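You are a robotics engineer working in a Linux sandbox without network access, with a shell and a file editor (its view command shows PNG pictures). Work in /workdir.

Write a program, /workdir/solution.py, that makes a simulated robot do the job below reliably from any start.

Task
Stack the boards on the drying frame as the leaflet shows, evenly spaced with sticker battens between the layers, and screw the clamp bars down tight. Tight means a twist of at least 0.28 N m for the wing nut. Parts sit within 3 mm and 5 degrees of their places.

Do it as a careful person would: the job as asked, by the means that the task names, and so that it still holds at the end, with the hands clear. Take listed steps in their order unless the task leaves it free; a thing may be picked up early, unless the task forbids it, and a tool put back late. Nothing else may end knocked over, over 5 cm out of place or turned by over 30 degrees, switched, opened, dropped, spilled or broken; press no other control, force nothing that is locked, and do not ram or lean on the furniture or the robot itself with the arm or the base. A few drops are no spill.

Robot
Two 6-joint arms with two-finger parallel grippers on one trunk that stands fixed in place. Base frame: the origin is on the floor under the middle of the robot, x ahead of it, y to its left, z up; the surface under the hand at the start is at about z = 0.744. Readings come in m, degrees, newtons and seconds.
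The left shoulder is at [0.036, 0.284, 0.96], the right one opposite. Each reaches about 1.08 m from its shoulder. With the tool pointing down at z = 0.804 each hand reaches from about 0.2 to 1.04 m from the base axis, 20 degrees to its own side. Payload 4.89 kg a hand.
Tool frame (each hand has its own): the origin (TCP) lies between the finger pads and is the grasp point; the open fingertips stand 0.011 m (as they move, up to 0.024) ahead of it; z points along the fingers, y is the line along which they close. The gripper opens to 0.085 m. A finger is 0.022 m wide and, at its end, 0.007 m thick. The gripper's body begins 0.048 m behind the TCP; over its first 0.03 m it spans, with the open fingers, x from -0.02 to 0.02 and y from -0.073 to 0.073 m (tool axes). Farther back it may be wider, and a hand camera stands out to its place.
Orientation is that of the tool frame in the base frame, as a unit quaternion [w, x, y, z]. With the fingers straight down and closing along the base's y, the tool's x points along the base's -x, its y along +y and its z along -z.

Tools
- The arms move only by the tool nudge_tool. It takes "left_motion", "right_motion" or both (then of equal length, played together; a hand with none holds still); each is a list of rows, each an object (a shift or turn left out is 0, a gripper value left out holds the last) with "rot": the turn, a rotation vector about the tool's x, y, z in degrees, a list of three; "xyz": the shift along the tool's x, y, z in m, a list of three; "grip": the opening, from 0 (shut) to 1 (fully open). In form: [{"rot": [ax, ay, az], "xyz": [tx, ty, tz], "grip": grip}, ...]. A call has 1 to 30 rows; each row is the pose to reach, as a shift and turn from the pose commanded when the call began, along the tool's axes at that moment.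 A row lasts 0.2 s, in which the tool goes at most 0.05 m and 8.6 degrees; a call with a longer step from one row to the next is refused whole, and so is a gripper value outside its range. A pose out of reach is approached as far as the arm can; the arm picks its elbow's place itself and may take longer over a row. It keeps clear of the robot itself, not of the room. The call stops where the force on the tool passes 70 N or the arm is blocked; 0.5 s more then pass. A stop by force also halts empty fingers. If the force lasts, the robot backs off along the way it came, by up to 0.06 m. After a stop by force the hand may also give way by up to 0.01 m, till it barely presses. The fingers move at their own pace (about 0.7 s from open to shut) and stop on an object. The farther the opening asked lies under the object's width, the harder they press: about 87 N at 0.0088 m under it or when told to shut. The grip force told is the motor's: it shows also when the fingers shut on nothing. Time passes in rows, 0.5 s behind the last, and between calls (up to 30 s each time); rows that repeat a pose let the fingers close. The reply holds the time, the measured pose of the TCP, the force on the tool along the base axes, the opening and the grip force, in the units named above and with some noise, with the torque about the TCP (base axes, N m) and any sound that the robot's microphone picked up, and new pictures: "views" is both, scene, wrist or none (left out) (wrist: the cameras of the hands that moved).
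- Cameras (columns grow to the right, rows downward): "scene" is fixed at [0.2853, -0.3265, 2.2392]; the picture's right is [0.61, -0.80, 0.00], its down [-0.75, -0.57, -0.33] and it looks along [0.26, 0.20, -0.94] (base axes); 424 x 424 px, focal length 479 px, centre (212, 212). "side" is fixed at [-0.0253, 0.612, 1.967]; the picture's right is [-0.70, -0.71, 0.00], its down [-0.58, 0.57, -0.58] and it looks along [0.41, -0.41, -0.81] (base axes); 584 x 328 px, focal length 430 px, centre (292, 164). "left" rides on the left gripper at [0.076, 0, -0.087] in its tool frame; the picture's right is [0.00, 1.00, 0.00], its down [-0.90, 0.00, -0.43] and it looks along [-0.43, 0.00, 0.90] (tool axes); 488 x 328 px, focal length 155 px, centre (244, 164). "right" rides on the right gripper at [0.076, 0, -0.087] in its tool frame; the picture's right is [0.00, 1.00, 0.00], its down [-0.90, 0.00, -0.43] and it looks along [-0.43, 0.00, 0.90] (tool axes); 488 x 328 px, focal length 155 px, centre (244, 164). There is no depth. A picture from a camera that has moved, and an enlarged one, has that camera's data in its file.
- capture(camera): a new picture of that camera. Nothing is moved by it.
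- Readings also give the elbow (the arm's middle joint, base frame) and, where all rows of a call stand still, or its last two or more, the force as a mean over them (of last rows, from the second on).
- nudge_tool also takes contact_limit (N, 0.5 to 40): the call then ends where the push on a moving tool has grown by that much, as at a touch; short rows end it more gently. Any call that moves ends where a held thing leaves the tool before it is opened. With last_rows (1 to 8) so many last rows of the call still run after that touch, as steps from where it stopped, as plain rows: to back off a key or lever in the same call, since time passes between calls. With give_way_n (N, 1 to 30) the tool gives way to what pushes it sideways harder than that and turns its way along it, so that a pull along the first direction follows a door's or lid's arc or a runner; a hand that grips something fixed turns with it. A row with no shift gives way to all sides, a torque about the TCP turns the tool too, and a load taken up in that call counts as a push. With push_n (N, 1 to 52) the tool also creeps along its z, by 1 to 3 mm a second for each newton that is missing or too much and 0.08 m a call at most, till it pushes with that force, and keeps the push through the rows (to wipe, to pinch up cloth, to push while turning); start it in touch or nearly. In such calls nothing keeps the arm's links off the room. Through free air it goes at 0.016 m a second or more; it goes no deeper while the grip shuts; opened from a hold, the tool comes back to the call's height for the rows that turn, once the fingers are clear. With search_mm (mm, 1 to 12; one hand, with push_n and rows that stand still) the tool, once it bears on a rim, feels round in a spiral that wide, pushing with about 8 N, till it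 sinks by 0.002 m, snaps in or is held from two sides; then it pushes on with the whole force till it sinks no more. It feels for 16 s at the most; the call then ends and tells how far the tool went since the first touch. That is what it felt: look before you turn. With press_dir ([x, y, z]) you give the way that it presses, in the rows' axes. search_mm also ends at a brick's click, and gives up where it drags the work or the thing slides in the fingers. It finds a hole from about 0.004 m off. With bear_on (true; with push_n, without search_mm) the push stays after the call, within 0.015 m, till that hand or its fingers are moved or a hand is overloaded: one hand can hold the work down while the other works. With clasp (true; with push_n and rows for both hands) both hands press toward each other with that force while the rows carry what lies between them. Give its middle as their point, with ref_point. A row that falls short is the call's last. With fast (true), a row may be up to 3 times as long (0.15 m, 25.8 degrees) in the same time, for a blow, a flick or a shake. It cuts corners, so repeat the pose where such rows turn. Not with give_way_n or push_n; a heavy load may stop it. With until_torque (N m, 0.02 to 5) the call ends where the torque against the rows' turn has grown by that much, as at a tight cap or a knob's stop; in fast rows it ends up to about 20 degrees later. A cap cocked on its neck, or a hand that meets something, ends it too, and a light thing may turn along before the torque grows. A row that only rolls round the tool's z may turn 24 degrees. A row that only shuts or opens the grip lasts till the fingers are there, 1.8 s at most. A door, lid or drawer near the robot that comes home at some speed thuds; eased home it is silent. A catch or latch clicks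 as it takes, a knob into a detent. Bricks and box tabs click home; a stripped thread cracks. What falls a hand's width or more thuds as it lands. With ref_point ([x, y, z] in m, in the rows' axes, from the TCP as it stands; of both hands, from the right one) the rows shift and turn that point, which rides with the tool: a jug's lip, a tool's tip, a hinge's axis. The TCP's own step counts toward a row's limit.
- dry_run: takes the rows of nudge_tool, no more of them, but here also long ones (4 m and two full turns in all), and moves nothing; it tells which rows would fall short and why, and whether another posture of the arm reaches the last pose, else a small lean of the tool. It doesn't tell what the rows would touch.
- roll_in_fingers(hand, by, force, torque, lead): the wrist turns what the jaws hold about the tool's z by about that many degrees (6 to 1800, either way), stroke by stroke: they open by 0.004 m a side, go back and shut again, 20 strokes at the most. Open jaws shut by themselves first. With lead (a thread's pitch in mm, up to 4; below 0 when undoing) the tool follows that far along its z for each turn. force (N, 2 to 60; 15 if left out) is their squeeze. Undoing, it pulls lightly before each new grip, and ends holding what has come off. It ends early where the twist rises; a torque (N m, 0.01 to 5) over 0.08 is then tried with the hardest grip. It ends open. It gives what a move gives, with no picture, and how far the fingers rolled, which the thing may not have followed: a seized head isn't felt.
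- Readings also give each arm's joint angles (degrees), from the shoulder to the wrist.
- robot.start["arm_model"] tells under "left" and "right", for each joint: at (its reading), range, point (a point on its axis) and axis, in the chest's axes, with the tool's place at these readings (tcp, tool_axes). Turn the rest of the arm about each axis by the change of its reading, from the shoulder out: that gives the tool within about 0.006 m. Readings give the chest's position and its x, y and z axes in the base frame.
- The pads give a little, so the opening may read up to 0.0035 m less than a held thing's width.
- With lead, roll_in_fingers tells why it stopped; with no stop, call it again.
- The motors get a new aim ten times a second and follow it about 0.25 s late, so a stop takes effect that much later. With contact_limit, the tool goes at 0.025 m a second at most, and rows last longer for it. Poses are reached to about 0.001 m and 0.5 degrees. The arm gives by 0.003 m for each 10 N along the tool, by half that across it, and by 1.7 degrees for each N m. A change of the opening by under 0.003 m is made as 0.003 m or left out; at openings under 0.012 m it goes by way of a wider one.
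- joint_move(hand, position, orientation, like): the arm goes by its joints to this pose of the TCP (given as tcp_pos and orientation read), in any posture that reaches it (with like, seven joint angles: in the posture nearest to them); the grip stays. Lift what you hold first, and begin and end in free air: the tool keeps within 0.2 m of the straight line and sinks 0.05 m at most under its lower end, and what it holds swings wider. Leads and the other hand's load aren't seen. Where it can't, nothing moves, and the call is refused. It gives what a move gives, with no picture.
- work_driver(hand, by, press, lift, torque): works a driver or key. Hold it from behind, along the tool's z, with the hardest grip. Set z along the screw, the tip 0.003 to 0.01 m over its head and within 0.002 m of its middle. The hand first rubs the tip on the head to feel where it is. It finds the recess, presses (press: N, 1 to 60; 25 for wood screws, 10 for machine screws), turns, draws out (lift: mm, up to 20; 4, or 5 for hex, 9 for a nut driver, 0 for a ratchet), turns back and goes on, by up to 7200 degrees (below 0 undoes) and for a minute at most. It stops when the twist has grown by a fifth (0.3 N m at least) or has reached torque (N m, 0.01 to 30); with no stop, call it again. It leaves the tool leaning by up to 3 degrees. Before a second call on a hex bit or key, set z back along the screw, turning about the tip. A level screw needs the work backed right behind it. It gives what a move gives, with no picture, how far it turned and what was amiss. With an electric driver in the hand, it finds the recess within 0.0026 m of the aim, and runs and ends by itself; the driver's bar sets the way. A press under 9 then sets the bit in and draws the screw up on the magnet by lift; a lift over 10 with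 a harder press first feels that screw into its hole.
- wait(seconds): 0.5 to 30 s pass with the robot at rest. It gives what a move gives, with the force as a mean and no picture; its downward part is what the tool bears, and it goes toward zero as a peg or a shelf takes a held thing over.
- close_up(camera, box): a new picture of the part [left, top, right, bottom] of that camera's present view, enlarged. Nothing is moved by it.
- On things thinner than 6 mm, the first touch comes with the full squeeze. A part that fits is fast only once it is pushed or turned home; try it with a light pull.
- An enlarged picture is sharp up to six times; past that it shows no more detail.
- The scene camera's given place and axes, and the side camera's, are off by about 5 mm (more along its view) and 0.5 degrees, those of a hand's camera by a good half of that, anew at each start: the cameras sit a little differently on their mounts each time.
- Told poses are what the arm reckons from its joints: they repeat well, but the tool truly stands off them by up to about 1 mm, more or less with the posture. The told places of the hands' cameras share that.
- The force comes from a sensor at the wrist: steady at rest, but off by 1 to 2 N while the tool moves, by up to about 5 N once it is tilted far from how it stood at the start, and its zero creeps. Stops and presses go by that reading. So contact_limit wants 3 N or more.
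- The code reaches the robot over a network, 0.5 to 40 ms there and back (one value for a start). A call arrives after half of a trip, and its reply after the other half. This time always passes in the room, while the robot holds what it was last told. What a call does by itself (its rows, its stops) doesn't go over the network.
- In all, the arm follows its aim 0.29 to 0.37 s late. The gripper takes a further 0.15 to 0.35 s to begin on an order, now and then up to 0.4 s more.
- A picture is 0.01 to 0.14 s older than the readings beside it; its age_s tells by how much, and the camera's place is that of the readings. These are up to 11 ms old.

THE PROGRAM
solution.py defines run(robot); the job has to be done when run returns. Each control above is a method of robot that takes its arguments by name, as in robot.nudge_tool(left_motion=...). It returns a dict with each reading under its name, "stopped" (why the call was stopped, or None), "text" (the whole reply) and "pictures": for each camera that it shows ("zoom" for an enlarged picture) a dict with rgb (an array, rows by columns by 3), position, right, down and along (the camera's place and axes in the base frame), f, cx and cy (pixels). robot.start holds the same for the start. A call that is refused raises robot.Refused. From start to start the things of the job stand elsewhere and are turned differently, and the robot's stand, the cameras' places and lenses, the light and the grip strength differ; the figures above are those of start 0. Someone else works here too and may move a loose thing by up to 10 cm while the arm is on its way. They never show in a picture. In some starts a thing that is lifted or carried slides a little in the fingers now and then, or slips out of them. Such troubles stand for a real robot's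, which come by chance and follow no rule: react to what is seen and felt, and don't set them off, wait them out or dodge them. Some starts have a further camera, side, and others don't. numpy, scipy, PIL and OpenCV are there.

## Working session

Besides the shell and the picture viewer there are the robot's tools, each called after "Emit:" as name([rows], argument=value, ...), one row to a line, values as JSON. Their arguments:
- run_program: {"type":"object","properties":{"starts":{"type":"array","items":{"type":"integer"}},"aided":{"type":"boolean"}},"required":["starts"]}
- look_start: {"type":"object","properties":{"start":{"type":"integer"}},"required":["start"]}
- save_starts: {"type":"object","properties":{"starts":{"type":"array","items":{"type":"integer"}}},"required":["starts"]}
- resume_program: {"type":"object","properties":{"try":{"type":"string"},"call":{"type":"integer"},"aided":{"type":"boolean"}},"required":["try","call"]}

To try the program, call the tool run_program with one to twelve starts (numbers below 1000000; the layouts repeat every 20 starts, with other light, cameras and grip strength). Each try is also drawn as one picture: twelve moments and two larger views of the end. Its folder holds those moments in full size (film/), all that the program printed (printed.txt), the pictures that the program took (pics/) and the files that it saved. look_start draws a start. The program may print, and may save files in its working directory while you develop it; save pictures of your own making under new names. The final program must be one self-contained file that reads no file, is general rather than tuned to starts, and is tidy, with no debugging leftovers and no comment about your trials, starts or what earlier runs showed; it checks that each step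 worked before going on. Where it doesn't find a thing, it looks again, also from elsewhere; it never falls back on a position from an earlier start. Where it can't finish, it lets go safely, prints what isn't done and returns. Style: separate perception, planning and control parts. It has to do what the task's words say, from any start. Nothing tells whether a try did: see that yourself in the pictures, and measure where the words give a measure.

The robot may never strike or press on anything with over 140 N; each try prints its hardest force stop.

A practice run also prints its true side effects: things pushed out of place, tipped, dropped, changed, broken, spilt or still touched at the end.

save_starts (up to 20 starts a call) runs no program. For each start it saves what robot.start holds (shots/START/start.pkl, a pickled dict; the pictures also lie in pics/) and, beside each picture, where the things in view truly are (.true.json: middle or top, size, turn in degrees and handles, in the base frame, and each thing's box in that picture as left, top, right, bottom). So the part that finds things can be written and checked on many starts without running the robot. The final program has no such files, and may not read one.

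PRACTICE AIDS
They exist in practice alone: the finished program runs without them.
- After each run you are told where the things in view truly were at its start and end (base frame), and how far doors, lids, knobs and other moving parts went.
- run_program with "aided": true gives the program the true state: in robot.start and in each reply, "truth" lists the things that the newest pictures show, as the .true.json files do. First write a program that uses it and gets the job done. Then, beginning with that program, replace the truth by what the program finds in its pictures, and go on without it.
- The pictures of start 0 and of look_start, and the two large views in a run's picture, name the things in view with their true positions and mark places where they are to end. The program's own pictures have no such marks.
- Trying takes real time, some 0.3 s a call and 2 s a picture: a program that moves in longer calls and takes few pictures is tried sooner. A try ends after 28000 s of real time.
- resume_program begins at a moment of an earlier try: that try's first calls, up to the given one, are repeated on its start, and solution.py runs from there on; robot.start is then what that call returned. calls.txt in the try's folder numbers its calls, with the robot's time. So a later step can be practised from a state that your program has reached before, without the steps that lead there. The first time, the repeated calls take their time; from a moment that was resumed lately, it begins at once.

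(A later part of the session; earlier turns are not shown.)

```bash
cd /workdir && cat src/a_head.py src/b_geom.py src/c_models.py
```

```text
"""Build the drying stack: boards, sticker battens, clamp bars and wing nuts.

The file has five parts: geometry and models, perception, planning, control, and the job itself.
Lengths are in metres and angles in degrees; a pose is a 4 x 4 matrix.
"""
import copy
import itertools
from dataclasses import dataclass
from functools import lru_cache

import cv2
import numpy as np
from scipy import ndimage
from scipy.linalg import block_diag
from scipy.spatial.distance import cdist
from scipy.spatial.transform import Rotation


# ======================================================================================
# Geometry
# ======================================================================================

UP = np.array([0.0, 0.0, 1.0])


def make_pose(position=(0, 0, 0), axes=None):
    pose = np.eye(4)
    pose[:3, 3] = position
    if axes is not None:
        pose[:3, :3] = axes
    return pose


def shift(x=0.0, y=0.0, z=0.0):
    return make_pose((x, y, z))


def turn(x=0.0, y=0.0, z=0.0):
    """The pose that turns by a rotation vector."""
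    return make_pose(axes=cv2.Rodrigues(np.radians([x, y, z]))[0])


def step_pose(step):
    """The pose for three shifts and three turns."""
    return shift(*step[:3]) @ turn(*step[3:])


def turn_about(point, rotation):
    return shift(*point) @ turn(*rotation) @ shift(*-point)


def inverse(pose):
    return make_pose(-pose[:3, :3].T @ pose[:3, 3], pose[:3, :3].T)


def apply(pose, points):
    return np.asarray(points) @ pose[:3, :3].T + pose[:3, 3]


def rotation_vector(pose):
    return np.degrees(Rotation.from_matrix(pose[:3, :3]).as_rotvec())


def heading(vector):
    return np.degrees(np.arctan2(vector[1], vector[0]))


def wrap(angle, period=360.0):
    return (angle + period / 2) % period - period / 2


def unit(vector):
    return vector / np.maximum(np.linalg.norm(vector, axis=-1, keepdims=True), 1e-12)


def angle_between(a, b):
    return np.degrees(np.arccos(np.clip(unit(a) @ unit(b), -1, 1)))


def swing_between(a, b):
    """The rotation vector that takes one direction to another."""
    return angle_between(a, b) * unit(np.cross(a, b))


def flat_distance(a, b):
    """The distance of two poses, seen from above."""
    return np.linalg.norm(a[:2, 3] - b[:2, 3])


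def circle(radius, centre=(0, 0), count=24):
    angles = np.arange(count) * 2 * np.pi / count
    return np.c_[np.cos(angles), np.sin(angles)] * radius + centre


class Prism:
    """A convex outline (anticlockwise), drawn out along z and then posed."""

    def __init__(self, outline, bottom, top, pose=np.eye(4), round_wall=False):
        outline = np.asarray(outline, float)
        count = len(outline)
        low = apply(pose, np.c_[outline, np.full(count, bottom)])
        high = apply(pose, np.c_[outline, np.full(count, top)])
        axis = pose[:3, 2]
        walls = unit(np.cross(np.roll(low, -1, 0) - low, axis))
        self.corners = np.vstack([low, high])
        self.normals = np.vstack([walls, -axis, axis])
        self.offsets = np.r_[(walls * low).sum(1), -axis @ low[0], axis @ high[0]]
        self.edges = []  # start, end, the normals of both faces, seen only as an outline
        for i in range(count):
            after = (i + 1) % count
            self.edges += [(low[i], low[after], walls[i], -axis, False),
                           (high[i], high[after], walls[i], axis, False),
                           (low[i], high[i], walls[i - 1], walls[i], round_wall)]

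    def clearance(self, points):
        """A lower bound for each point's distance; negative inside."""
        return (points @ self.normals.T - self.offsets).max(1)

    def hides(self, points, eye, margin):
        """Which points have the prism, grown by the margin, between them and the eye."""
        outside = points @ self.normals.T - self.offsets - margin
        slope = (eye - points) @ self.normals.T
        slope = np.where(np.abs(slope) < 1e-12, 1e-12, slope)
        crossing = -outside / slope
        enter = np.where(slope < 0, crossing, 0).max(1)
        leave = np.where(slope > 0, crossing, 1).min(1)
        return enter < leave


def block(x, y, z, pose=np.eye(4)):
    """A box, from its three (low, high) spans."""
    return Prism([(x[0], y[0]), (x[1], y[0]), (x[1], y[1]), (x[0], y[1])], *z, pose)


def cylinder(radius, z, centre=(0, 0), pose=np.eye(4), count=24):
    return Prism(circle(radius, centre, count), *z, pose, round_wall=True)


def span(size, middle=0.0):
    return middle - size / 2, middle + size / 2


def hole_rim(radius, centre, z, normal):
    """The edges of a round hole in a level face."""
    ring = np.c_[circle(radius, centre), np.full(24, z)]
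    return [(a, b, normal, normal, False) for a, b in zip(ring, np.roll(ring, -1, 0))]


class Shape:
    """A rigid thing made of prisms, with points spread along its edges."""

    def __init__(self, prisms, rims=(), spacing=0.005):
        self.prisms = prisms
        self.corners = np.vstack([prism.corners for prism in prisms])
        rows = []
        for start, end, face_a, face_b, outline in itertools.chain(rims, *(p.edges for p in prisms)):
            length = np.linalg.norm(end - start)
            count = int(max(1, length / spacing, min(16, 2.5 * length / spacing)))
            for share in (np.arange(count) + 0.5) / count:
                rows.append(np.r_[start + share * (end - start), (end - start) / length, face_a, face_b, outline])
        rows = np.array(rows)
        self.points, self.tangents, self.face_a, self.face_b = np.split(rows[:, :12], 4, axis=1)
        self.outline_only = rows[:, 12] > 0

    def clearance(self, points):
        return np.min([prism.clearance(points) for prism in self.prisms], axis=0)

    def hides(self, points, eye, margin):
        return np.any([prism.hides(points, eye, margin) for prism in self.prisms], axis=0)

    def edges_seen_from(self, eye):
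        """The indices of the edge points that show from a place in the shape's own frame."""
        rays = unit(eye - self.points)
        facing_a, facing_b = (rays * self.face_a).sum(1), (rays * self.face_b).sum(1)
        plain = np.maximum(facing_a, facing_b) > 0.3  # the edges of a face that is only grazed run together
        index = np.flatnonzero(np.where(self.outline_only, facing_a * facing_b < 0, plain))
        return index[~self.hides(self.points[index], eye, -1e-4)]



# ======================================================================================
# Models
# ======================================================================================

ROD_X, ROD_Y, ROD_TOP = 0.110, 0.105, 0.160  # in the frame's axes: x along the boards, z from the table
RODS = [(x, y) for x in (-ROD_X, ROD_X) for y in (-ROD_Y, ROD_Y)]
STRIP_Y, STRIP_WIDTH, STRIP_TOP = 0.080, 0.040, 0.010
BEARER_TOP = 0.046
BOARD_PITCH = 0.062
BOSS_RADIUS, BOSS_HEIGHT = 0.0091, 0.011
WING = np.array([(7.4, 2.5), (11.1, 2.5), (21.1, 11.8), (21.1, 18.9), (18.3, 21.7), (12.2, 20.8), (6.2, 11)]) / 1000
UPRIGHT, ON_SIDE, WINGS_DOWN = 0, 90, 125  # the tilts at which a nut comes to rest
THREAD_PITCH = 0.00125
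HIGH_ON_ROD = 0.003  # a nut so far over its bar has not been run down
STACK_GIVE = 0.001  # how far the stack sinks under the nuts
FULL_GAP = 0.085
ROUGH_TABLE_HEIGHT = 0.744


@dataclass(frozen=True, eq=False)
class Kind:
    """A sort of part. Its origin is the middle of its underside; its length runs along x, its width along y."""
    name: str
    length: float
    width: float
    height: float
    shape: Shape
    wood: str = ""


@dataclass(eq=False)
class Body:
    shape: Shape
    pose: np.ndarray
    kind: Kind = None

    @property
    def position(self):
        return self.pose[:3, 3]

    @property
    def middle(self):
        return apply(self.pose, (0, 0, self.kind.height / 2))

    @property
    def corners(self):
        return apply(self.pose, self.shape.corners)

    @property
    def bottom(self):
        return self.corners[:, 2].min()

    @property
    def top(self):
        return self.corners[:, 2].max()

    @property
    def points(self):
        return apply(self.pose, self.shape.points)

    def carried_by(self, pose):
        """This body, given in the axes of something that has that pose."""
        return self.at(pose @ self.pose)

    def at(self, pose):
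        return Body(self.shape, pose, self.kind)

    def clearance(self, points):
        return self.shape.clearance(apply(inverse(self.pose), points))

    def hides(self, points, eye, margin):
        back = inverse(self.pose)
        return self.shape.hides(apply(back, points), apply(back, eye), margin)


def part(kind, pose):
    return Body(kind.shape, pose, kind)


def centred(kind, pose):
    """The part that has its middle at a pose."""
    return part(kind, pose @ shift(z=-kind.height / 2))


def upper_face(timber):
    """The pose of the middle of that long face which is turned up most, its width, and the depth of wood under it."""
    kind = timber.kind
    quarters = max(range(4), key=lambda count: (timber.pose @ turn(x=90 * count))[2, 2])
    width, depth = (kind.height, kind.width) if quarters % 2 else (kind.width, kind.height)
    return timber.pose @ shift(z=kind.height / 2) @ turn(x=90 * quarters) @ shift(z=depth / 2), width, depth


def face_grid(body, grown, height, rows):
    """Points in rows along a piece of timber, whose outline is grown or shrunk first."""
    x, y = np.meshgrid(np.linspace(*span(body.kind.length + 2 * grown), 30),
                       np.linspace(*span(body.kind.width + 2 * grown), rows))
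    return apply(body.pose, np.c_[x.ravel(), y.ravel(), np.full(x.size, height)])


def overlap(a, b):
    """Whether two parts claim the same room."""
    return (b.clearance(face_grid(a, -0.004, a.kind.height / 2, 3)) < 0).mean() > 0.1


def room_between(a, b, enough=0.03):
    """The clearance of two bodies, or `enough` if it is more."""
    room = enough
    for one, other in ((a, b), (b, a)):
        points, corners = one.points, other.corners
        points = points[((points > corners.min(0) - enough) & (points < corners.max(0) + enough)).all(1)]
        if len(points):
            room = min(room, other.clearance(points).min())
    return room


def timber_kind(name, wood, length, width, height, holes=()):
    rims = [edge for x in holes for edge in hole_rim(0.005, (x, 0), height, UP) + hole_rim(0.005, (x, 0), 0, -UP)]
    return Kind(name, length, width, height, Shape([block(span(length), span(width), (0, height))], rims), wood)


def nut_kind():
    wings = [Prism(WING, -0.0016, 0.0016, turn(z=side) @ turn(x=90)) for side in (-90, 90)]
    rims = hole_rim(0.0042, (0, 0), BOSS_HEIGHT, UP) + hole_rim(0.0042, (0, 0), 0, -UP)
    shape = Shape([cylinder(BOSS_RADIUS, (0, BOSS_HEIGHT))] + wings, rims, spacing=0.004)
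    return Kind("wing nut", 2 * BOSS_RADIUS, 2 * WING[:, 0].max(), WING[:, 1].max(), shape)


def frame_shape():
    prisms = [block(span(0.30), span(STRIP_WIDTH, y), (0, STRIP_TOP)) for y in (-STRIP_Y, STRIP_Y)]
    prisms += [block(span(0.04, x), span(0.25), (STRIP_TOP, BEARER_TOP)) for x in (-ROD_X, ROD_X)]
    for rod in RODS:
        prisms += [cylinder(0.004, (BEARER_TOP, ROD_TOP - 0.002), rod, count=12),
                   cylinder(0.003, (ROD_TOP - 0.002, ROD_TOP), rod, count=12)]
    return Shape(prisms)


def fingertip(gap):
    """How far the fingertips stand ahead of the TCP at an opening."""
    return np.sqrt(0.0572 ** 2 - (gap / 2 - 0.005) ** 2) - 0.0327


@lru_cache(maxsize=64)
def jaws_shape(gap):
    tip, pad = fingertip(gap), gap / 2
    finger = [(pad, tip - 0.045), (pad + 0.033, tip - 0.045), (pad + 0.013, tip - 0.005), (pad, tip - 0.005)]
    links = [(0.005, -0.082), (0.069, -0.082), (pad + 0.033, tip - 0.045), (pad, tip - 0.045)]
    prisms = [block(span(0.04), span(0.05), (-0.082, -0.05))]
    for side in (turn(z=-90) @ turn(x=90), turn(z=90) @ turn(x=90)):
        prisms += [block((pad, pad + 0.008), (tip - 0.038, tip), span(0.022), side),
                   Prism(finger, -0.009, 0.009, side), Prism(links, -0.02, 0.02, side)]
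    return Shape(prisms, spacing=0.008)


DARK, ORANGE, PALE = (timber_kind(f"{wood} board", wood, 0.30, 0.042, 0.018) for wood in ("dark", "orange", "pale"))
BATTEN = timber_kind("sticker batten", "pale", 0.25, 0.024, 0.014, holes=(-ROD_Y, ROD_Y))
BAR = timber_kind("clamp bar", "dark", 0.25, 0.032, 0.022, holes=(-ROD_Y, ROD_Y))
BOARDS = (DARK, ORANGE, PALE)
NUT = nut_kind()
FRAME = frame_shape()
ROD_TIP = Shape([cylinder(0.004, (-0.008, -0.0025)), cylinder(0.003, (-0.0001, 0))], spacing=0.002)
HOUSING = Shape([block((-0.054, 0.038), span(0.076), (-0.15, -0.084)),  # the gripper's motor and the hand camera
                 block((0.066, 0.099), span(0.028), (-0.125, -0.085))], spacing=0.008)


def resting_nut(spot, yaw, tilt, floor, roll=0.0):
    """A nut on a level floor, with its middle over a spot and its wings tilted toward the yaw."""
    nut = centred(NUT, shift(*spot[:2]) @ turn(z=yaw) @ turn(y=tilt) @ turn(z=roll))
    return nut.carried_by(shift(z=floor - nut.bottom))


def leaflet_slots():
    """The parts in the leaflet's order, posed in the frame's axes."""
    slots, height = [], BEARER_TOP
    for kind in (DARK, BATTEN, ORANGE, BATTEN, PALE, BAR):
        if kind in BOARDS:
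            slots += [part(kind, shift(0, y, height)) for y in (0, BOARD_PITCH, -BOARD_PITCH)]
        else:
            slots += [part(kind, shift(x, 0, height) @ turn(z=90)) for x in (-ROD_X, ROD_X)]
        height += kind.height
    return slots + [part(NUT, shift(*rod, height)) for rod in RODS]


SLOTS = leaflet_slots()


@lru_cache(maxsize=4)
def stack_shape(slots):
    """The frame with the timber in those slots, as one rigid thing."""
    return Shape(FRAME.prisms + [block(span(slot.kind.length), span(slot.kind.width), (0, slot.kind.height), slot.pose)
                                 for slot in slots if slot.kind is not NUT])


class Bench:
    """What is known of the work: the frame, the part in each filled slot (in the frame's axes), the loose parts."""

    def __init__(self):
        self.frame, self.table = None, ROUGH_TABLE_HEIGHT
        self.filled, self.loose = {}, []
        self.strays = []  # parts that fell or lie out of place, each where it was last seen
        self.outline = None  # round the piece of the table that has been seen to bear things
        self.misses = []  # the tool poses of picks that failed
        self.vacated = []  # the poses that parts were picked from

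    @property
    def stack(self):
        return [self.frame] + [body.carried_by(self.frame.pose) for body in self.filled.values()]

    @property
    def open_slots(self):
        return [slot for slot in SLOTS if slot not in self.filled]

    @property
    def ceiling(self):
        return self.table + ROD_TOP + 0.03

    def target(self, slot):
        return slot.carried_by(self.frame.pose)

    def slot_for(self, body):
        """The next open slot; but within its layer, the one that the part lies in, or at least no other part does."""
        def hindrance(slot):
            target = self.target(slot)
            return any(overlap(target, other) for other in self.strays if other is not body), not overlap(target, body)

        return min((slot for slot in self.open_slots if slot.position[2] == self.open_slots[0].position[2]),
                   key=hindrance)

    def neighbours(self, body, distance=0.45):
        return self.stack + [other for other in self.loose + self.strays
                             if other is not body and flat_distance(other.pose, body.pose) < distance]

    def forget(self, body):
        self.loose = [other for other in self.loose if other is not body]
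        self.strays = [other for other in self.strays if other is not body]

    def note_moved(self, body):
        """Notes a part that the hand has left at a place where it has not been seen yet."""
        (self.loose if body.kind is NUT else self.strays).append(body)

    def suspect_missing(self, pose):
        """Takes timber that is unaccounted for to lie near a pose."""
        known, wanted = ([body.kind for body in bodies] for bodies in (self.stack + self.loose + self.strays, SLOTS))
        self.strays += [part(kind, shift(*pose[:2, 3], self.table) @ turn(z=heading(pose[:, 0])))
                        for kind in BOARDS + (BATTEN, BAR) if known.count(kind) < wanted.count(kind)]

    def stands_high(self, slot):
        return self.filled[slot].position[2] > slot.position[2] + HIGH_ON_ROD

    def is_screwed_on(self, nut):
        return any(flat_distance(nut.pose, self.target(slot).pose) < 0.02 for slot in self.filled if slot.kind is NUT)

    def misses_on(self, body):
        return sum(body.clearance(apply(pose, [(0, 0, 0.015)]))[0] < 0.01 for pose in self.misses)

    def margin_of(self, points):
        """How far some points stay inside the outline."""
        return min(cv2.pointPolygonTest(self.outline, point[:2].tolist(), True) for point in points)
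```

```bash
cd /workdir && cat src/f_plan.py
```

```text
# ======================================================================================
# Planning
# ======================================================================================

ROLL_LIMIT = 171.0
FIRST_ROLL, LAST_ROLL = -160.0, 90.0  # the last joint where a nut meets its rod, and where each stroke ends
WING_TIP_HEIGHT = 0.0153  # where the pads meet the wings, above the nut's underside
WING_GRIP_DEPTH = 0.0137  # how far the fingertips reach down past the wings' tops
CANT_PER_GAP = 8000  # how far timber is canted between the pads, for each metre that their gap exceeds its width


def tool_down(position, yaw):
    """The tool pointing straight down, with its x axis and so its camera toward the yaw."""
    return shift(*position) @ turn(z=yaw) @ turn(x=180)


def raised(pose, height):
    return shift(z=height) @ pose


def straight_path(start, goal, pace=0.04, swing=8.0):
    way, rotation = goal[:3, 3] - start[:3, 3], rotation_vector(inverse(start) @ goal)
    count = int(max(np.linalg.norm(way) / pace, np.linalg.norm(rotation) / swing)) + 1
    return [shift(*share * way) @ start @ turn(*share * rotation) for share in np.arange(1, count + 1) / count]


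class Reach:
    """Where an arm gets in its elbow-up posture."""

    def __init__(self, model, chest):
        points, axes = np.array(model["point"]), np.array(model["axis"])
        self.base = points[0] + chest
        self.side = np.sign(self.base[1])
        self.side_step = (points[5] - points[0]) @ axes[1]
        self.longest = sum(np.linalg.norm(np.cross(points[b] - points[a], axes[1])) for a, b in ((1, 3), (3, 4)))
        self.wrist_link = abs((model["tcp"] - points[5]) @ axes[5])
        self.tool_length = abs((model["tcp"] - points[5]) @ axes[6])

    def wrist(self, pose):
        """The middles of the wrist's three housings, from the tool inward."""
        outer = apply(pose, (0, 0, -self.tool_length))
        spoke = (outer - self.base)[:2]
        bearing = heading(spoke) - np.degrees(np.arcsin(np.clip(self.side_step / np.linalg.norm(spoke), -1, 1)))
        sideways = turn(z=bearing)[:3, 1]
        middle = outer - self.wrist_link * unit(np.cross(pose[:3, 2], sideways))
        return np.array([outer, middle, middle - self.side_step * sideways])

    def roll(self, pose):
        """The last joint's angle about the tool's z."""
        outer, middle, _ = self.wrist(pose)
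        return -heading((middle - outer) @ pose[:3, :3])

    def rolled(self, position, roll):
        """The tool pointing straight down, with the last joint at that angle."""
        pose = tool_down(position, 180)
        return pose @ turn(z=roll - self.roll(pose))

    def strain(self, pose):
        """How far a pose is too distant (positive) or too near (negative); 0 if it is in reach."""
        outer, _, inner = self.wrist(pose) - self.base
        too_near = min(np.linalg.norm(outer[:2]) - 0.22, np.linalg.norm(inner) - 0.14, 0)
        return too_near or max(np.linalg.norm(inner) - self.longest + 0.006, 0)

    def allows(self, pose, headroom=0.04):
        """Whether the tool gets to a pose, and away from it upward and backward."""
        return all(not self.strain(near) and abs(self.roll(near)) < ROLL_LIMIT
                   for near in (pose, raised(pose, headroom), pose @ shift(z=-0.035)))

    def within(self, pose):
        """The pose, shifted toward or away from the arm's base till it is in reach."""
        outward = unit((pose[:3, 3] - self.base) * (1, 1, 0))
        for _ in range(60):
            if not self.strain(pose):
                break
            pose = shift(*-0.015 * np.sign(self.strain(pose)) * outward) @ pose
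        return pose

    def arc(self, start, goal):
        """A path round the arm's base, on which the last joint turns the way that its range allows."""
        ends = np.array([(np.hypot(*spoke[:2]), heading(spoke), spoke[2])
                         for spoke in (start[:3, 3] - self.base, goal[:3, 3] - self.base)])
        roll = self.roll(goal) - self.roll(start)
        rest = rotation_vector(inverse(start) @ goal @ turn(z=-roll))

        def pose_at(share):
            radius, bearing, height = ends[0] + share * (ends[1] - ends[0])
            axes = (start @ turn(*share * rest) @ turn(z=share * roll))[:3, :3]
            return make_pose(self.base + apply(turn(z=bearing), (radius, 0, height)), axes)

        steps = [inverse(pose_at(share)) @ pose_at(share + 0.1) for share in np.arange(10) / 10]
        count = int(10 * max(max(np.linalg.norm(step[:3, 3]) / 0.04, np.linalg.norm(rotation_vector(step)) / 8)
                             for step in steps)) + 1
        return [pose_at(share) for share in np.arange(1, count + 1) / count]

    def route(self, start, goal, ceiling, load=None):
        """Up till the fingers and their load are over the ceiling, across, and down to the goal.

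        Timber is swung round only where its ends stay clear of the arm's shoulder.
        """
        def aloft(pose):
            lowest = min(pose[2, 3] - 0.025, load.carried_by(pose).bottom if load else np.inf)
            return self.within(raised(pose, max(0, ceiling - lowest)))

        def out(pose):
            spoke = (pose[:3, 3] - self.base) * (1, 1, 0)
            return shift(*max(0, 0.42 - np.linalg.norm(spoke)) * unit(spoke)) @ pose if long_load else pose

        long_load = load is not None and load.kind is not NUT
        up, over = aloft(start), aloft(goal)
        return (straight_path(start, up) + straight_path(up, out(up)) + self.arc(out(up), out(over))
                + straight_path(out(over), over) + straight_path(over, goal))

    def lookout(self, point, yaw, start, back=0.0):
        """A pose at a point, or so far back from it, along the yaw or against it: whichever turns the wrist less."""
        poses = [self.within(tool_down(point, yaw + flip) @ shift(x=-back)) for flip in (0, 180)]
        return min(poses, key=lambda pose: (abs(self.roll(pose)) > 145, abs(self.roll(pose) - self.roll(start))))


def room_for_hand(reach, pose, gap, obstacles, table):
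    """How far the hand stays from the obstacles on its way straight down to a pose."""
    wrist, housing, jaws = reach.wrist(pose), Body(HOUSING, pose), Body(jaws_shape(round(gap, 3)), pose)
    room = min(wrist[:, 2].min() - 0.07, housing.bottom - 0.005, jaws.bottom + 0.001) - table
    for body in obstacles:
        room = min(room, body.clearance(wrist).min() - 0.07)
        for piece, margin in ((housing, 0.005), (jaws, 0.0)):
            for height in np.arange(0, body.top + 0.015 - piece.bottom, 0.03):
                room = min(room, room_between(piece.carried_by(shift(z=height)), body) - margin)
    return room


@dataclass
class Grasp:
    pose: np.ndarray
    width: float
    opening: float
    cost: float
    way_out: np.ndarray

    @property
    def deepest(self):
        """The pose in which the open fingertips are as far ahead as they get in closing."""
        return self.pose @ shift(z=fingertip(self.width) - fingertip(self.opening))


def grasps_across(top, width, height, depth, stances):
    """Grasps along the y of a pose on a part's top. A stance is (flip, shift along x, pitch, roll, cost)."""
    way_out = unit(UP - top[2, 1] * top[:3, 1])
    for flip, along, pitch, roll, cost in stances:
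        rise = 0.011 * abs(np.sin(np.radians(pitch))) + (width / 2 + 0.008) * abs(np.sin(np.radians(roll)))
        reach = min(depth, height - rise - 0.002)
        pose = (top @ turn(z=flip) @ shift(along + 0.6 * reach * np.tan(np.radians(pitch)), 0, -reach)
                @ turn(x=180 + roll) @ turn(y=pitch) @ shift(z=-fingertip(width)))
        yield Grasp(pose, width, width + 0.014, cost, way_out)
        if abs(roll) < 1:
            yield Grasp(pose, width, width + 0.007, cost + 0.8, way_out)


def timber_grasps(body):
    """A piece of timber is best taken off its middle, where the hand camera sees one of its ends."""
    kind = body.kind
    top, width, height = upper_face(body)
    spots = [(kind.length / 2 - inset, cost)
             for inset, cost in ((0.1, 0), (0.08, 0.5), (0.055, 1), (0.025, 1.5), (0.125, 2.5))]
    spots = [(along, cost + 4000 * max(along - 0.05, 0) ** 2) for along, cost in spots]  # held far out, it sags
    stances = [(flip, along, pitch, roll, cost + abs(pitch) / 10 + abs(roll) / 2)
               for flip in (0, 180) for along, cost in spots
               for pitch in (0, 15, -15, 28, -28) for roll in (0, 5, -5, 9, -9, 13, -13)]
    shallow = [(flip, along, pitch, roll, cost + 2.5) for flip, along, pitch, roll, cost in stances if not roll]
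    return [*grasps_across(top, width, height, 0.015 if kind is BAR else min(0.012, height - 0.003), stances),
            *grasps_across(top, width, height, 0.006, shallow)]


def nut_grasps(nut):
    """A nut is best taken by its wing tips; one on its side with the wrist and its camera toward the wings.

    The other grasps serve to get it out of a tight place.
    """
    def top_over(point, rise):
        return shift(*point + rise * UP) @ turn(z=heading(nut.pose[:, 1]) - 90)

    tips, tilt = apply(nut.pose, WING_TIP_HEIGHT * UP), angle_between(nut.pose[:3, 2], UP)
    droop = abs(nut.pose[2, 1]) * NUT.width / 2
    brush = max(0.0057 - (tips[2] - droop - nut.bottom), 0)  # for a wing that is down the fingertips brush the floor
    leans = list(itertools.product((0, 180), (0, 20, -20, 35, -35)))
    roll = 0.55 * np.degrees(np.arcsin(nut.pose[2, 1]))  # the smooth tips need pads that are nearly square to them
    by_tips = [(flip, 0, pitch, -roll if flip else roll, abs(pitch) / 20 if tilt < 45 else
                abs(pitch + 20) / 40 if flip == 0 and pitch <= 0 else 3 + abs(pitch) / 20)
               for flip, pitch in leans if not (pitch and brush > 0.0005)]
    awkward = [(flip, 0, pitch, 0, 12 + abs(pitch) / 20) for flip, pitch in leans if tilt < 110]
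    other_way = (NUT.length, BOSS_HEIGHT, 0.009) if tilt < 45 else (0.02, NUT.length, 0.015)
    return [*grasps_across(top_over(tips, 0.005), NUT.width, tips[2] + 0.005 - nut.bottom + brush,
                           0.012 + droop, by_tips),
            *grasps_across(top_over(nut.middle, 0 if tilt < 45 else BOSS_RADIUS) @ turn(z=90), *other_way, awkward)]


def grasps_for(body):
    return nut_grasps(body) if body.kind is NUT else timber_grasps(body)


def squared_up(load, gap):
    """A piece of timber in the fingers, as square to the pads as their gap shows it to be."""
    axis = 1 + np.argmax(np.abs(load.pose[1, 1:3]))
    play = max(gap - (load.kind.width, load.kind.height)[axis - 1] - 0.0001, 0) * CANT_PER_GAP
    swing = swing_between(load.pose[:3, axis] * np.sign(load.pose[1, axis]), np.eye(3)[1])
    lengthwise = load.pose[:3, 0]
    pivot = load.middle - (load.middle @ lengthwise) * lengthwise
    return load.carried_by(turn_about(pivot, swing - np.clip(swing @ lengthwise, -play, play) * lengthwise))


def settling_release(load, rest):
    """The tool's pose for putting a load down so that it comes to rest like the given body.

    Where the tool would have to lean far for that, the load is let go on an edge, and settles by itself.
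    """
    pose = rest.pose @ inverse(load.pose)
    upright = swing_between(pose[:3, 2], -UP)
    spared = np.clip(np.linalg.norm(upright) - 36, 0, 56) * (0.55 if load.kind is NUT else 0.8)
    pose = turn_about(rest.position, spared * unit(upright)) @ pose
    return raised(pose, rest.bottom - load.carried_by(pose).bottom)


def release_slack(load):
    """How far each finger opens to let a load settle on the table."""
    return 0.008 if load.kind is NUT else 0.004


def offset_from(target, body):
    """How far a piece of timber lies from its target, and by what angle it is turned or tilted."""
    angle = max(abs(wrap(angle_between(body.pose[:3, axis], target.pose[:3, axis]), 180)) for axis in (0, 1))
    return np.linalg.norm(body.middle - target.middle), angle


class Planner:
    """Chooses the arm, the grasp and the place of release."""

    def __init__(self, bench, rig):
        self.bench, self.rig = bench, rig

    def grasp(self, body, slot):
        """The arm and grasp for a part, by preference such that it can go straight to the slot."""
        grasps = grasps_for(body)
        for grasp in grasps:
            grasp.cost += 2 * sum(np.allclose(grasp.pose, miss, atol=0.01) for miss in self.bench.misses)
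        arms = self.rig.arms_by_distance(body.position, self.bench.target(slot).position)
        offers = [(grasp.cost + 5 * rank, arm, grasp) for rank, arm in enumerate(arms) for grasp in grasps]
        best = np.inf, None, None
        for cost, arm, grasp in sorted(offers, key=lambda offer: offer[0]):
            if cost >= best[0]:
                break
            cost += self.trouble(arm, grasp, body, slot, best[0] - cost)
            if cost < best[0] and self.rig.reaches(arm, grasp.pose):
                best = cost, arm, grasp
        log("  grasp", round(best[0], 2), *([best[1].name, (inverse(body.pose) @ best[2].pose)[:3, 3], best[2].pose[:3, 2], best[2].opening, "room", round(room_for_hand(best[1].reach, best[2].pose, best[2].opening, self.bench.neighbours(body), self.bench.table), 4), "roll", round(best[1].reach.roll(best[2].pose))] if best[1] else []))
        return best[1:]

    def trouble(self, arm, grasp, body, slot, bearable):
        """What a grasp costs in wrist turning, regripping and lack of room; infinite if it is impossible."""
        if not arm.reach.allows(grasp.pose):
            return np.inf
        cost = abs(arm.reach.roll(grasp.pose) - arm.reach.roll(arm.aim)) / 300
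        if self.release(arm, body.carried_by(inverse(grasp.pose)), slot, grasp.pose) is None:
            cost += 8
        if cost >= bearable:
            return np.inf
        pose = grasp.pose if body.kind is NUT else grasp.deepest
        room = room_for_hand(arm.reach, pose, grasp.opening, self.bench.neighbours(body), self.bench.table)
        return cost + max(0, 0.002 - room) / 0.001 if room > -0.0012 else np.inf

    def drag(self, body):
        """How to draw a hemmed-in part free with the shut fingertips: the arm, their pose on it, and the way."""
        def ease(way):
            moved = body.carried_by(shift(*way))
            if bench.margin_of([moved.middle]) < min(bench.margin_of([body.middle]), 0) - 0.007 or any(
                    room_between(moved, other) < room - 0.001 for other, room in zip(others, rooms)):
                return -np.inf
            return max(1000 * min(room_for_hand(arm.reach, shift(*way) @ grasp.pose, grasp.opening, others,
                                                bench.table), 0.005) - grasp.cost
                       for grasp in plain) - 10 * np.linalg.norm(way)

        bench, arm = self.bench, self.rig.arms_by_distance(body.position)[0]
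        others, yaw = bench.neighbours(body), heading(body.pose[:, 0])
        rooms = [room_between(body, other, 0.002) for other in others]
        plain = sorted((grasp for grasp in grasps_for(body) if angle_between(grasp.pose[:3, 2], -grasp.way_out) < 1),
                       key=lambda grasp: grasp.cost)[:24]
        way = max((apply(turn(z=yaw), (*step, 0)) for length in (0.007, 0.014, 0.03, 0.06, 0.1)
                   for step in circle(length, count=8 if body.kind is NUT else 4)), key=ease)
        poses = [tool_down((*body.middle[:2], body.top), yaw + flip) @ turn(y=pitch) @ shift(z=-fingertip(0))
                 for pitch in (0, 20, -20) for flip in (0, 180, 90, 270)]
        pose = next((pose for pose in poses if arm.reach.allows(pose)
                     and room_for_hand(arm.reach, pose, 0.0, others, bench.table) > 0), None)
        log("  drag", body.kind.name, way, ease(way), ease(0 * way), pose is not None)
        return (arm, pose, way) if pose is not None and ease(way) > ease(0 * way) else None

    def release(self, arm, load, slot, start):
        """The tool's pose that puts a load in its slot, or None if it is held unsuitably for that."""
        target = self.bench.target(slot)
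        if load.kind is not slot.kind:
            return None
        if slot.kind is NUT:
            pivot = apply(load.pose, WING_TIP_HEIGHT * UP)  # the rod's tip swings the nut upright about this
            pose = arm.reach.rolled((*target.position[:2], self.bench.table + ROD_TOP + WING_TIP_HEIGHT), FIRST_ROLL)
            square = (angle_between(load.pose[:3, 2], -UP) < 8
                      and abs(load.pose[2, 1]) < 0.04 and abs(load.pose[1, 1]) > 0.95)
            return pose @ shift(*-pivot) if square and arm.reach.allows(pose) else None
        poses = [make_pose(target.middle, target.pose[:3, :3]) @ turn(z=flip) @ turn(x=over)
                 @ inverse(make_pose(load.middle, load.pose[:3, :3])) for flip in (0, 180) for over in (0, 180)]
        poses = [pose for pose in poses if angle_between(pose[:3, 2], -UP) < 36 and arm.reach.allows(pose, 0.12)
                 and room_for_hand(arm.reach, pose, load.kind.width, [self.bench.frame], self.bench.table) > 0]
        rolls = [arm.reach.roll(pose) for pose in poses]
        efforts = [abs(roll - arm.reach.roll(start)) + 0.3 * abs(roll) for roll in rolls]
        return poses[np.argmin(efforts)] if poses else None

    def resting_place(self, arm):
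        """Where to put a load down, right side up if the grasp allows: the resting part and the tool's pose."""
        bench, spots = self.bench, self.spots_for(arm)
        gap = arm.gap + 2 * release_slack(arm.load)
        for spacing, tilt, spot in itertools.product((1.0, 0.2, -1.0), (UPRIGHT, ON_SIDE), spots):
            places = [(rest, settling_release(arm.load, rest)) for rest in self.rests(arm, spot, tilt)]
            places.sort(key=lambda place: abs(arm.reach.roll(place[1]) - 0.7 * arm.reach.roll(arm.aim)))
            for rest, pose in places:
                if (arm.reach.allows(pose) and room_for_hand(arm.reach, pose, gap, [], bench.table) > 0.003 * spacing
                        and self.is_free(rest, spacing)
                        and room_for_hand(arm.reach, pose, gap, bench.neighbours(rest), bench.table) > 0.003 * spacing
                        and self.rig.reaches(arm, pose)):
                    return rest, pose
        raise Setback(f"there is no free place for the {arm.load.kind.name}")

    def spots_for(self, arm):
        """Poses on the table, in easy reach and away from the stack: a grid, and where parts have lain."""
        def suits(point):
            return (bench.margin_of([point]) > 0 and bench.frame.clearance(point[None])[0] > 0.11
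                    and not any(user.reach.strain(tool_down(point + height * UP, 0))
                                for user in users for height in (0, 0.15)))

        bench, users = self.bench, [arm]
        if arm.load.kind is NUT and bench.open_slots:
            users.append(self.rig.arms_by_distance(bench.target(bench.slot_for(arm.held)).position)[0])
        grid = [shift(0.03 * x, 0.03 * y) @ bench.frame.pose for x, y in itertools.product(range(-25, 26), repeat=2)]
        spots = [shift(*pose[:2, 3], bench.table) @ turn(z=heading(pose[:, 0])) for pose in grid + bench.vacated]
        handy = shift(*(2 * arm.held.position + (0.42, 0, 0)) / 3)  # toward where both hands work with ease
        return sorted((spot for spot in spots if suits(spot[:3, 3])),
                      key=lambda spot: flat_distance(spot, handy) + max(-spot[1, 3] * arm.reach.side, 0))

    def rests(self, arm, spot, tilt):
        """How the load could rest on a spot; a nut on its side only so that it can be stood up from there."""
        poses = [spot @ turn(z=yaw) for yaw in range(0, 360, 30)]
        if arm.load.kind is not NUT:
            return [part(arm.load.kind, pose) for pose in poses if tilt == UPRIGHT]
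        return [resting_nut(spot[:3, 3], heading(pose[:, 0]), tilt, self.bench.table) for pose in poses
                if tilt == UPRIGHT or abs(arm.reach.roll(pose @ turn(x=180))) < 130]

    def is_free(self, rest, spacing):
        """Whether a resting part keeps that share of its usual distance from the others and from the outline."""
        margin, room = (0.13 * spacing, 0.05 * spacing) if rest.kind is NUT else (-0.015, 0.02 * spacing)
        return (self.bench.margin_of(rest.corners[:8]) > margin and room_between(rest, self.bench.frame) > 0.01
                and all(room_between(rest, other, abs(room)) >= room for other in self.bench.neighbours(rest)))
```

```bash
cd /workdir && cat src/g_control.py dev/debug.py dev/ed.py
```

```text
# ======================================================================================
# Control
# ======================================================================================

TIMBER_SQUEEZE, NUT_SQUEEZE = 0.0095, 0.006  # how far under a part's width the fingers are told to close
WITHDRAWAL = 0.028  # how far the tool backs off from a part that it has let go
CLEAR_GAP = NUT.width + 0.012  # the fingers pass round a nut's wings
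DRIVE_GAP = 0.021  # they stand loosely beside its boss, and push its wings round
BOSS_GAP = NUT.length - NUT_SQUEEZE  # they grip its boss
DRIVE_REACH = fingertip(DRIVE_GAP) + 0.005  # the TCP's height over its underside
SEATED_TWIST, TIGHT_TWIST = 0.2, 0.45  # N m; the task asks for 0.28


class Setback(Exception):
    """A step went wrong in a way that another try may mend."""


class OutOfReach(Setback):
    """The arm could not get to a pose."""


class Dropped(Setback):
    def __init__(self, body):
        super().__init__(f"the {body.kind.name} slipped out of the fingers")
        self.body = body


class Camera:
    def __init__(self, robot, name, arm=None):
        self.robot, self.name, self.arm = robot, name, arm
        self.first = View(robot.start["pictures"][name])
        self.mount = inverse(arm.pose) @ self.first.pose if arm else None
        self.correction = np.eye(4)

    def enlarge(self, middle, share):
        """A new view of that share of the whole picture."""
        half = self.first.size * np.clip(share, 1 / 6, 1) / 2
        middle = np.clip(middle, half, self.first.size - half)
        box = np.rint([*middle - half, *middle + half]).astype(int).tolist()
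        reply = self.robot.close_up(camera=self.name, box=box)
        screens = [Body(jaws_shape(round(self.arm.gap, 3)), self.arm.pose)] if self.arm else []
        return View(reply["pictures"]["zoom"], self.correction, screens)

    def view_of(self, points, margin):
        """A new view that just holds these points and a margin round them."""
        now = self.arm.pose @ self.mount if self.arm else self.first.pose
        whole = self.first.corrected(inverse(self.first.pose) @ now @ self.correction)
        points = np.vstack([points + (*offset, 0) for offset in circle(margin, count=8)])
        pixels = np.clip(whole.project(points), 0, whole.size)
        return self.enlarge((pixels.min(0) + pixels.max(0)) / 2, max(np.ptp(pixels, axis=0) / whole.size))

    def tiles(self):
        return [self.enlarge(self.first.size * corner, 0.54) for corner in itertools.product((0, 1), repeat=2)]


class Arm:
    """One arm: its readings, the pose last commanded (aim), and what it holds, in the tool's axes (load)."""

    def __init__(self, robot, name):
        self.robot, self.name = robot, name
        self.reach = Reach(robot.start["arm_model"][name], robot.start["chest position"])
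        self.read(robot.start)
        self.aim, self.load, self.empty_gap = self.pose, None, 0.0
        self.anchored = False  # whether the fingers hold a nut that is on its rod
        self.camera = Camera(robot, name, self)
        self.rest_pose = tool_down(self.reach.base + (0.24, 0.38 * self.reach.side, 0.19), 180)

    def read(self, reply):
        w, x, y, z = reply[f"{self.name}_orientation"]
        self.pose = make_pose(reply[f"{self.name}_tcp_pos"], Rotation.from_quat([x, y, z, w]).as_matrix())
        self.gap = reply[f"{self.name}_finger_gap"]
        self.force = np.array(reply[f"{self.name}_contact_force"])
        self.torque = np.array(reply[f"{self.name}_wrist_torque"])

    @property
    def held(self):
        return self.load.carried_by(self.pose)

    def nudge(self, rows, **options):
        """Plays rows; returns why they were cut short, or None."""
        reply = self.robot.nudge_tool(**{f"{self.name}_motion": rows}, **options)
        self.read(reply)
        self.aim = self.aim @ shift(*rows[-1].get("xyz", ())) @ turn(*rows[-1].get("rot", ()))
        fell_short = "out of reach" in reply["text"]
        if reply["stopped"] or fell_short:
            self.aim = self.pose
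        if self.load and (self.gap < self.empty_gap + 0.001 or "left the tool" in reply["text"]):
            lost = self.held
            self.let_go(0.006)
            raise Dropped(lost)
        if fell_short:
            raise OutOfReach(f"a pose was out of the {self.name} arm's reach")
        return reply["stopped"]

    def rows_for(self, path):
        rows, last = [], np.zeros(3)
        for pose in path:
            step = inverse(self.aim) @ pose
            short = rotation_vector(step)
            last = min(short, short - 360 * unit(short), key=lambda rotation: np.linalg.norm(rotation - last))
            rows.append({"xyz": step[:3, 3].tolist(), "rot": last.tolist()})
        return rows

    def can_follow(self, *paths):
        """Asks the robot whether these paths, one after the other, are in reach and clear of itself."""
        poses = [path[int(index)] for path in paths for index in np.linspace(0, len(path) - 1, 30 // len(paths))]
        return "fall short" not in self.robot.dry_run(**{f"{self.name}_motion": self.rows_for(poses)})["text"]

    def follow(self, path, gap=None, **options):
        for first in range(0, len(path), 29):
            rows = self.rows_for(path[first:first + 29])
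            if gap is not None:
                rows[0]["grip"] = gap / FULL_GAP
            stopped = self.nudge(rows + rows[-1:], **options)
            if stopped:
                return stopped
        return None

    def go(self, path, gap=None, **options):
        """Follows a path through free air.

        Rows are relative, so the reckoned aim drifts with the way gone, while a single reading is off by
        the joints' friction: the two are blended.
        """
        way = np.linalg.norm(path[-1][:3, 3] - self.aim[:3, 3])
        stopped = self.follow(path, gap, **options)
        if stopped:
            raise Setback(stopped)
        error = inverse(self.aim) @ self.pose
        self.aim = self.aim @ shift(*min(0.25 + 4 * way, 0.9) * error[:3, 3]) @ turn(*0.2 * rotation_vector(error))

    def move(self, goal, pace=0.04, **options):
        self.go(straight_path(self.aim, goal, pace), **options)

    def lower_to(self, goal, pace, limit=5.0, up=UP):
        """Lowers the tool gently to a pose, past brief touches; returns how far short of it it stops."""
        short = np.inf
        for _ in range(4):
            touched = self.follow(straight_path(self.aim, goal, pace), contact_limit=limit)
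            before, short = short, (self.pose[:3, 3] - goal[:3, 3]) @ up
            self.aim = shift(*short * up) @ goal if touched else goal
            if not touched or short < 0.001 or short > before - 0.0004:
                break
        return short

    def set_gap(self, gap):
        self.nudge([{"grip": min(gap / FULL_GAP, 1.0)}])

    def take(self, body, width):
        self.empty_gap = width - (NUT_SQUEEZE if body.kind is NUT else TIMBER_SQUEEZE)
        self.set_gap(self.empty_gap)
        if not -0.004 < self.gap - width < 0.003:
            self.set_gap(max(self.gap, width) + 0.006)
            raise Setback(f"the fingers did not close on the {body.kind.name}")
        load = body.carried_by(inverse(self.pose))
        self.load = load.carried_by(shift(y=-load.middle[1]))

    def let_go(self, slack):
        self.load = None
        self.set_gap(self.gap + 2 * slack)

    def withdraw(self):
        self.move(self.aim @ shift(z=-WITHDRAWAL), pace=0.01)

    def roll(self, angle, swing, sink=0.0, gap=None, **options):
        """Turns the tool about its own axis, after setting the fingers."""
        count = int(np.ceil(abs(angle) / swing))
        rows = [{"rot": [0, 0, angle * i / count], "xyz": [0, 0, sink * i / count]} for i in range(1, count + 1)]
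        return self.nudge(([{"grip": gap / FULL_GAP}] if gap else []) + rows, **options)

    def turn_back(self, angle, gap):
        if self.roll(-angle, 22.5, gap=CLEAR_GAP):
            raise Setback("the hand could not turn back round the nut")
        self.set_gap(gap)

    def wind(self, angle, swing, gap, twist, peak):
        """Screws a nut on till it resists with a twist, or a peak within a stroke; returns the angle that is left."""
        while angle > 1:
            if self.reach.roll(self.aim) > LAST_ROLL - 5:
                spare = 4 if gap == DRIVE_GAP else 0
                self.turn_back(180 + spare, gap)
                angle += spare
            if not NUT.length - 0.004 < self.gap < DRIVE_GAP + 0.006:
                raise Setback("the fingers are not beside the nut's boss")
            start = self.reach.roll(self.aim)
            stroke = min(angle, LAST_ROLL - start, 22 * swing)
            stopped = self.roll(stroke, swing, stroke / 360 * THREAD_PITCH,
                                until_torque=np.clip(peak - self.torque[2], 0.08, peak))
            angle -= self.reach.roll(self.aim) - start
            log("  stroke", round(stroke), round(self.reach.roll(self.pose), 1), self.force, self.torque, self.gap, self.pose[:3, 3])
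            if stopped or self.torque[2] > twist:
                break
        return angle

    def run_down(self, angle, gap):
        for _ in range(3):
            if self.torque[2] < SEATED_TWIST:
                angle = self.wind(angle, 22.5, gap, SEATED_TWIST, SEATED_TWIST)

    def screw_down(self, angle, twist):
        """Turns a gripped nut on, by that angle at most, till it withstands the twist."""
        for _ in range(20):
            angle = self.wind(angle, 2 if twist < TIGHT_TWIST else 1, BOSS_GAP, twist, twist + 0.25)
            if self.holds_twist(twist):
                return
        raise Setback("the wing nut does not get tight")

    def holds_twist(self, twist):
        """Turns a gripped nut on in small steps; tells whether it came to withstand the twist at rest."""
        for _ in range(6):
            reached = self.torque[2] > twist
            self.roll(0.1 if reached else np.clip(3 * (twist - self.torque[2]), 0.6, 1.2), 2)
            log("  twist", round(self.reach.roll(self.pose), 1), self.force, self.torque, self.gap)
            if reached and self.torque[2] > 0.85 * twist:
                return True
        return False


class Rig:
    """Both arms, of which one works while the other is parked or steadies the frame."""

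    def __init__(self, robot, bench):
        self.bench = bench
        self.arms = [Arm(robot, "right"), Arm(robot, "left")]
        self.working = self.arms[0]

    def arms_by_distance(self, *points):
        return sorted(self.arms, key=lambda arm: np.linalg.norm(points - arm.reach.base, axis=1).sum())

    def route(self, arm, goal):
        return arm.reach.route(arm.aim, goal, self.bench.ceiling, arm.load)

    def reaches(self, arm, goal):
        """Whether the hand gets to a pose, and away from it again."""
        self.make_way(arm)
        back = goal @ shift(z=-WITHDRAWAL)
        return arm.can_follow(self.route(arm, goal), straight_path(back, arm.reach.within(raised(back, 0.15))))

    def make_way(self, arm):
        self.park(*(other for other in self.arms if other is not arm and not other.anchored))
        self.working = arm

    def park(self, *arms):
        for arm in sorted(arms, key=lambda arm: arm is not self.working):
            if flat_distance(arm.pose, arm.rest_pose) > 0.02:
                self.go(arm, arm.rest_pose)

    def travel(self, arm, goal, gap=None):
        self.make_way(arm)
        self.go(arm, goal, gap)

    def go(self, arm, goal, gap=None):
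        """Takes the usual route; if the arm can't, it first stands the tool up, or swings it out, and tries again."""
        try:
            arm.go(self.route(arm, goal), gap)
        except OutOfReach:
            aloft = arm.aim[2, 3] > self.bench.ceiling
            for way in [(0, 0, 0.03), (0, 0, 0.1)] + [(0.1, 0, 0.03), (0.2, 0, 0.03), (-0.1, 0, 0)] * int(aloft):
                via = arm.reach.rolled(arm.aim[:3, 3] + way, 0.9 * arm.reach.roll(arm.aim))
                paths = straight_path(arm.aim, via), arm.reach.route(via, goal, self.bench.ceiling, arm.load)
                if arm.can_follow(*paths):
                    log("DETOUR", way)
                    return arm.go(paths[0] + paths[1], gap)
            raise
        return None

    def hover(self, arm, point, height, yaw=None, back=0.0):
        """Brings a hand's camera over a point, or nearly, with empty fingers out of its way."""
        yaw = heading(arm.aim[:, 0]) if yaw is None else yaw
        goal = arm.reach.lookout(point + height * UP, yaw, arm.aim, back)
        try:
            self.travel(arm, goal)
        except OutOfReach:
            if np.linalg.norm(arm.pose[:3, 3] - goal[:3, 3]) > 0.1:
                raise
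        if not arm.load and arm.gap < FULL_GAP - 0.005:
            arm.set_gap(FULL_GAP)


# ---- development wrapper ----
import pickle as _pickle, time as _time, traceback as _tb
np.set_printoptions(precision=4, suppress=True, linewidth=220, legacy='1.25')
_OUT=None; _REC=[]; _CLOCK=[0]
def log(*a): print(f'[{len(_REC)} {_CLOCK[0]:.0f}s]',*a,file=_OUT,flush=True)
def delta(a,b):
    d=inverse(a)@b; return f'{np.round(d[:3,3]*1000,1)}mm {np.round(rotation_vector(d),2)}deg'
class _Rec:
    def __init__(s,robot): s._r=robot; s.start=robot.start; s.Refused=robot.Refused
    def __getattr__(s,n):
        def f(**k):
            try: r=getattr(s._r,n)(**k)
            except s.Refused as e:
                _REC.append((n,k,str(e))); log('REFUSED',n,e); raise
            q=dict(r); q['pictures']={c:{a:b for a,b in p.items() if a!='rgb'} for c,p in r.get('pictures',{}).items()}
            _REC.append((n,k,q)); _CLOCK[0]=r.get('clock',_CLOCK[0])
            x=[l for l in r['text'].split('\n') if not l.startswith(('left_','right_','chest','clock')) and 'joints allow' not in l and 'mean' not in l and 'stops so far' not in l]
            if n!='close_up' and x and 'every row' not in r['text']: log('    ~',' | '.join(x).replace("the force on the tool changed by as much as was asked; the commanded pose now lies on the row's line, as far along as the tool got","touch")[:260])
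            return r
        return f
_run=run
def run(robot):
    global _OUT
    if not getattr(robot,'replaying',0) is True: _OUT=open('out.txt','w')
    t=_time.time()
    try: _run(_Rec(robot))
    except Exception:
        log(_tb.format_exc()); raise
    finally:
        log('END real',round(_time.time()-t),'cpu',round(_time.process_time()))
        if _OUT: _pickle.dump((robot.start,_REC),open('rec.pkl','wb'))
def creep(job,view):
    b=job.bench; out=[]
    for slot in SLOTS[10:13]:
        t=b.target(slot); o=[b.frame]+[b.target(x) for x in b.filled if x is not slot]
        d=inverse(t.pose)@refit(view,t,(0.003,0.002,0,0,0,1),o).body.pose; out.append((round(d[0,3]*1e3,1),round(d[1,3]*1e3,1),round(rotation_vector(d)[2],1)))
    return out
def sub(f,a,b):
    f='/workdir/'+f; s=open(f).read(); assert s.count(a)==1,(f,a,s.count(a)); open(f,'w').write(s.replace(a,b))
def between(f,a,b,new):
    f='/workdir/'+f; s=open(f).read(); assert s.count(a)==1,(f,a,s.count(a)); i=s.index(a); j=s.index(b,i) if b else len(s); open(f,'w').write(s[:i]+new+s[j:])
```

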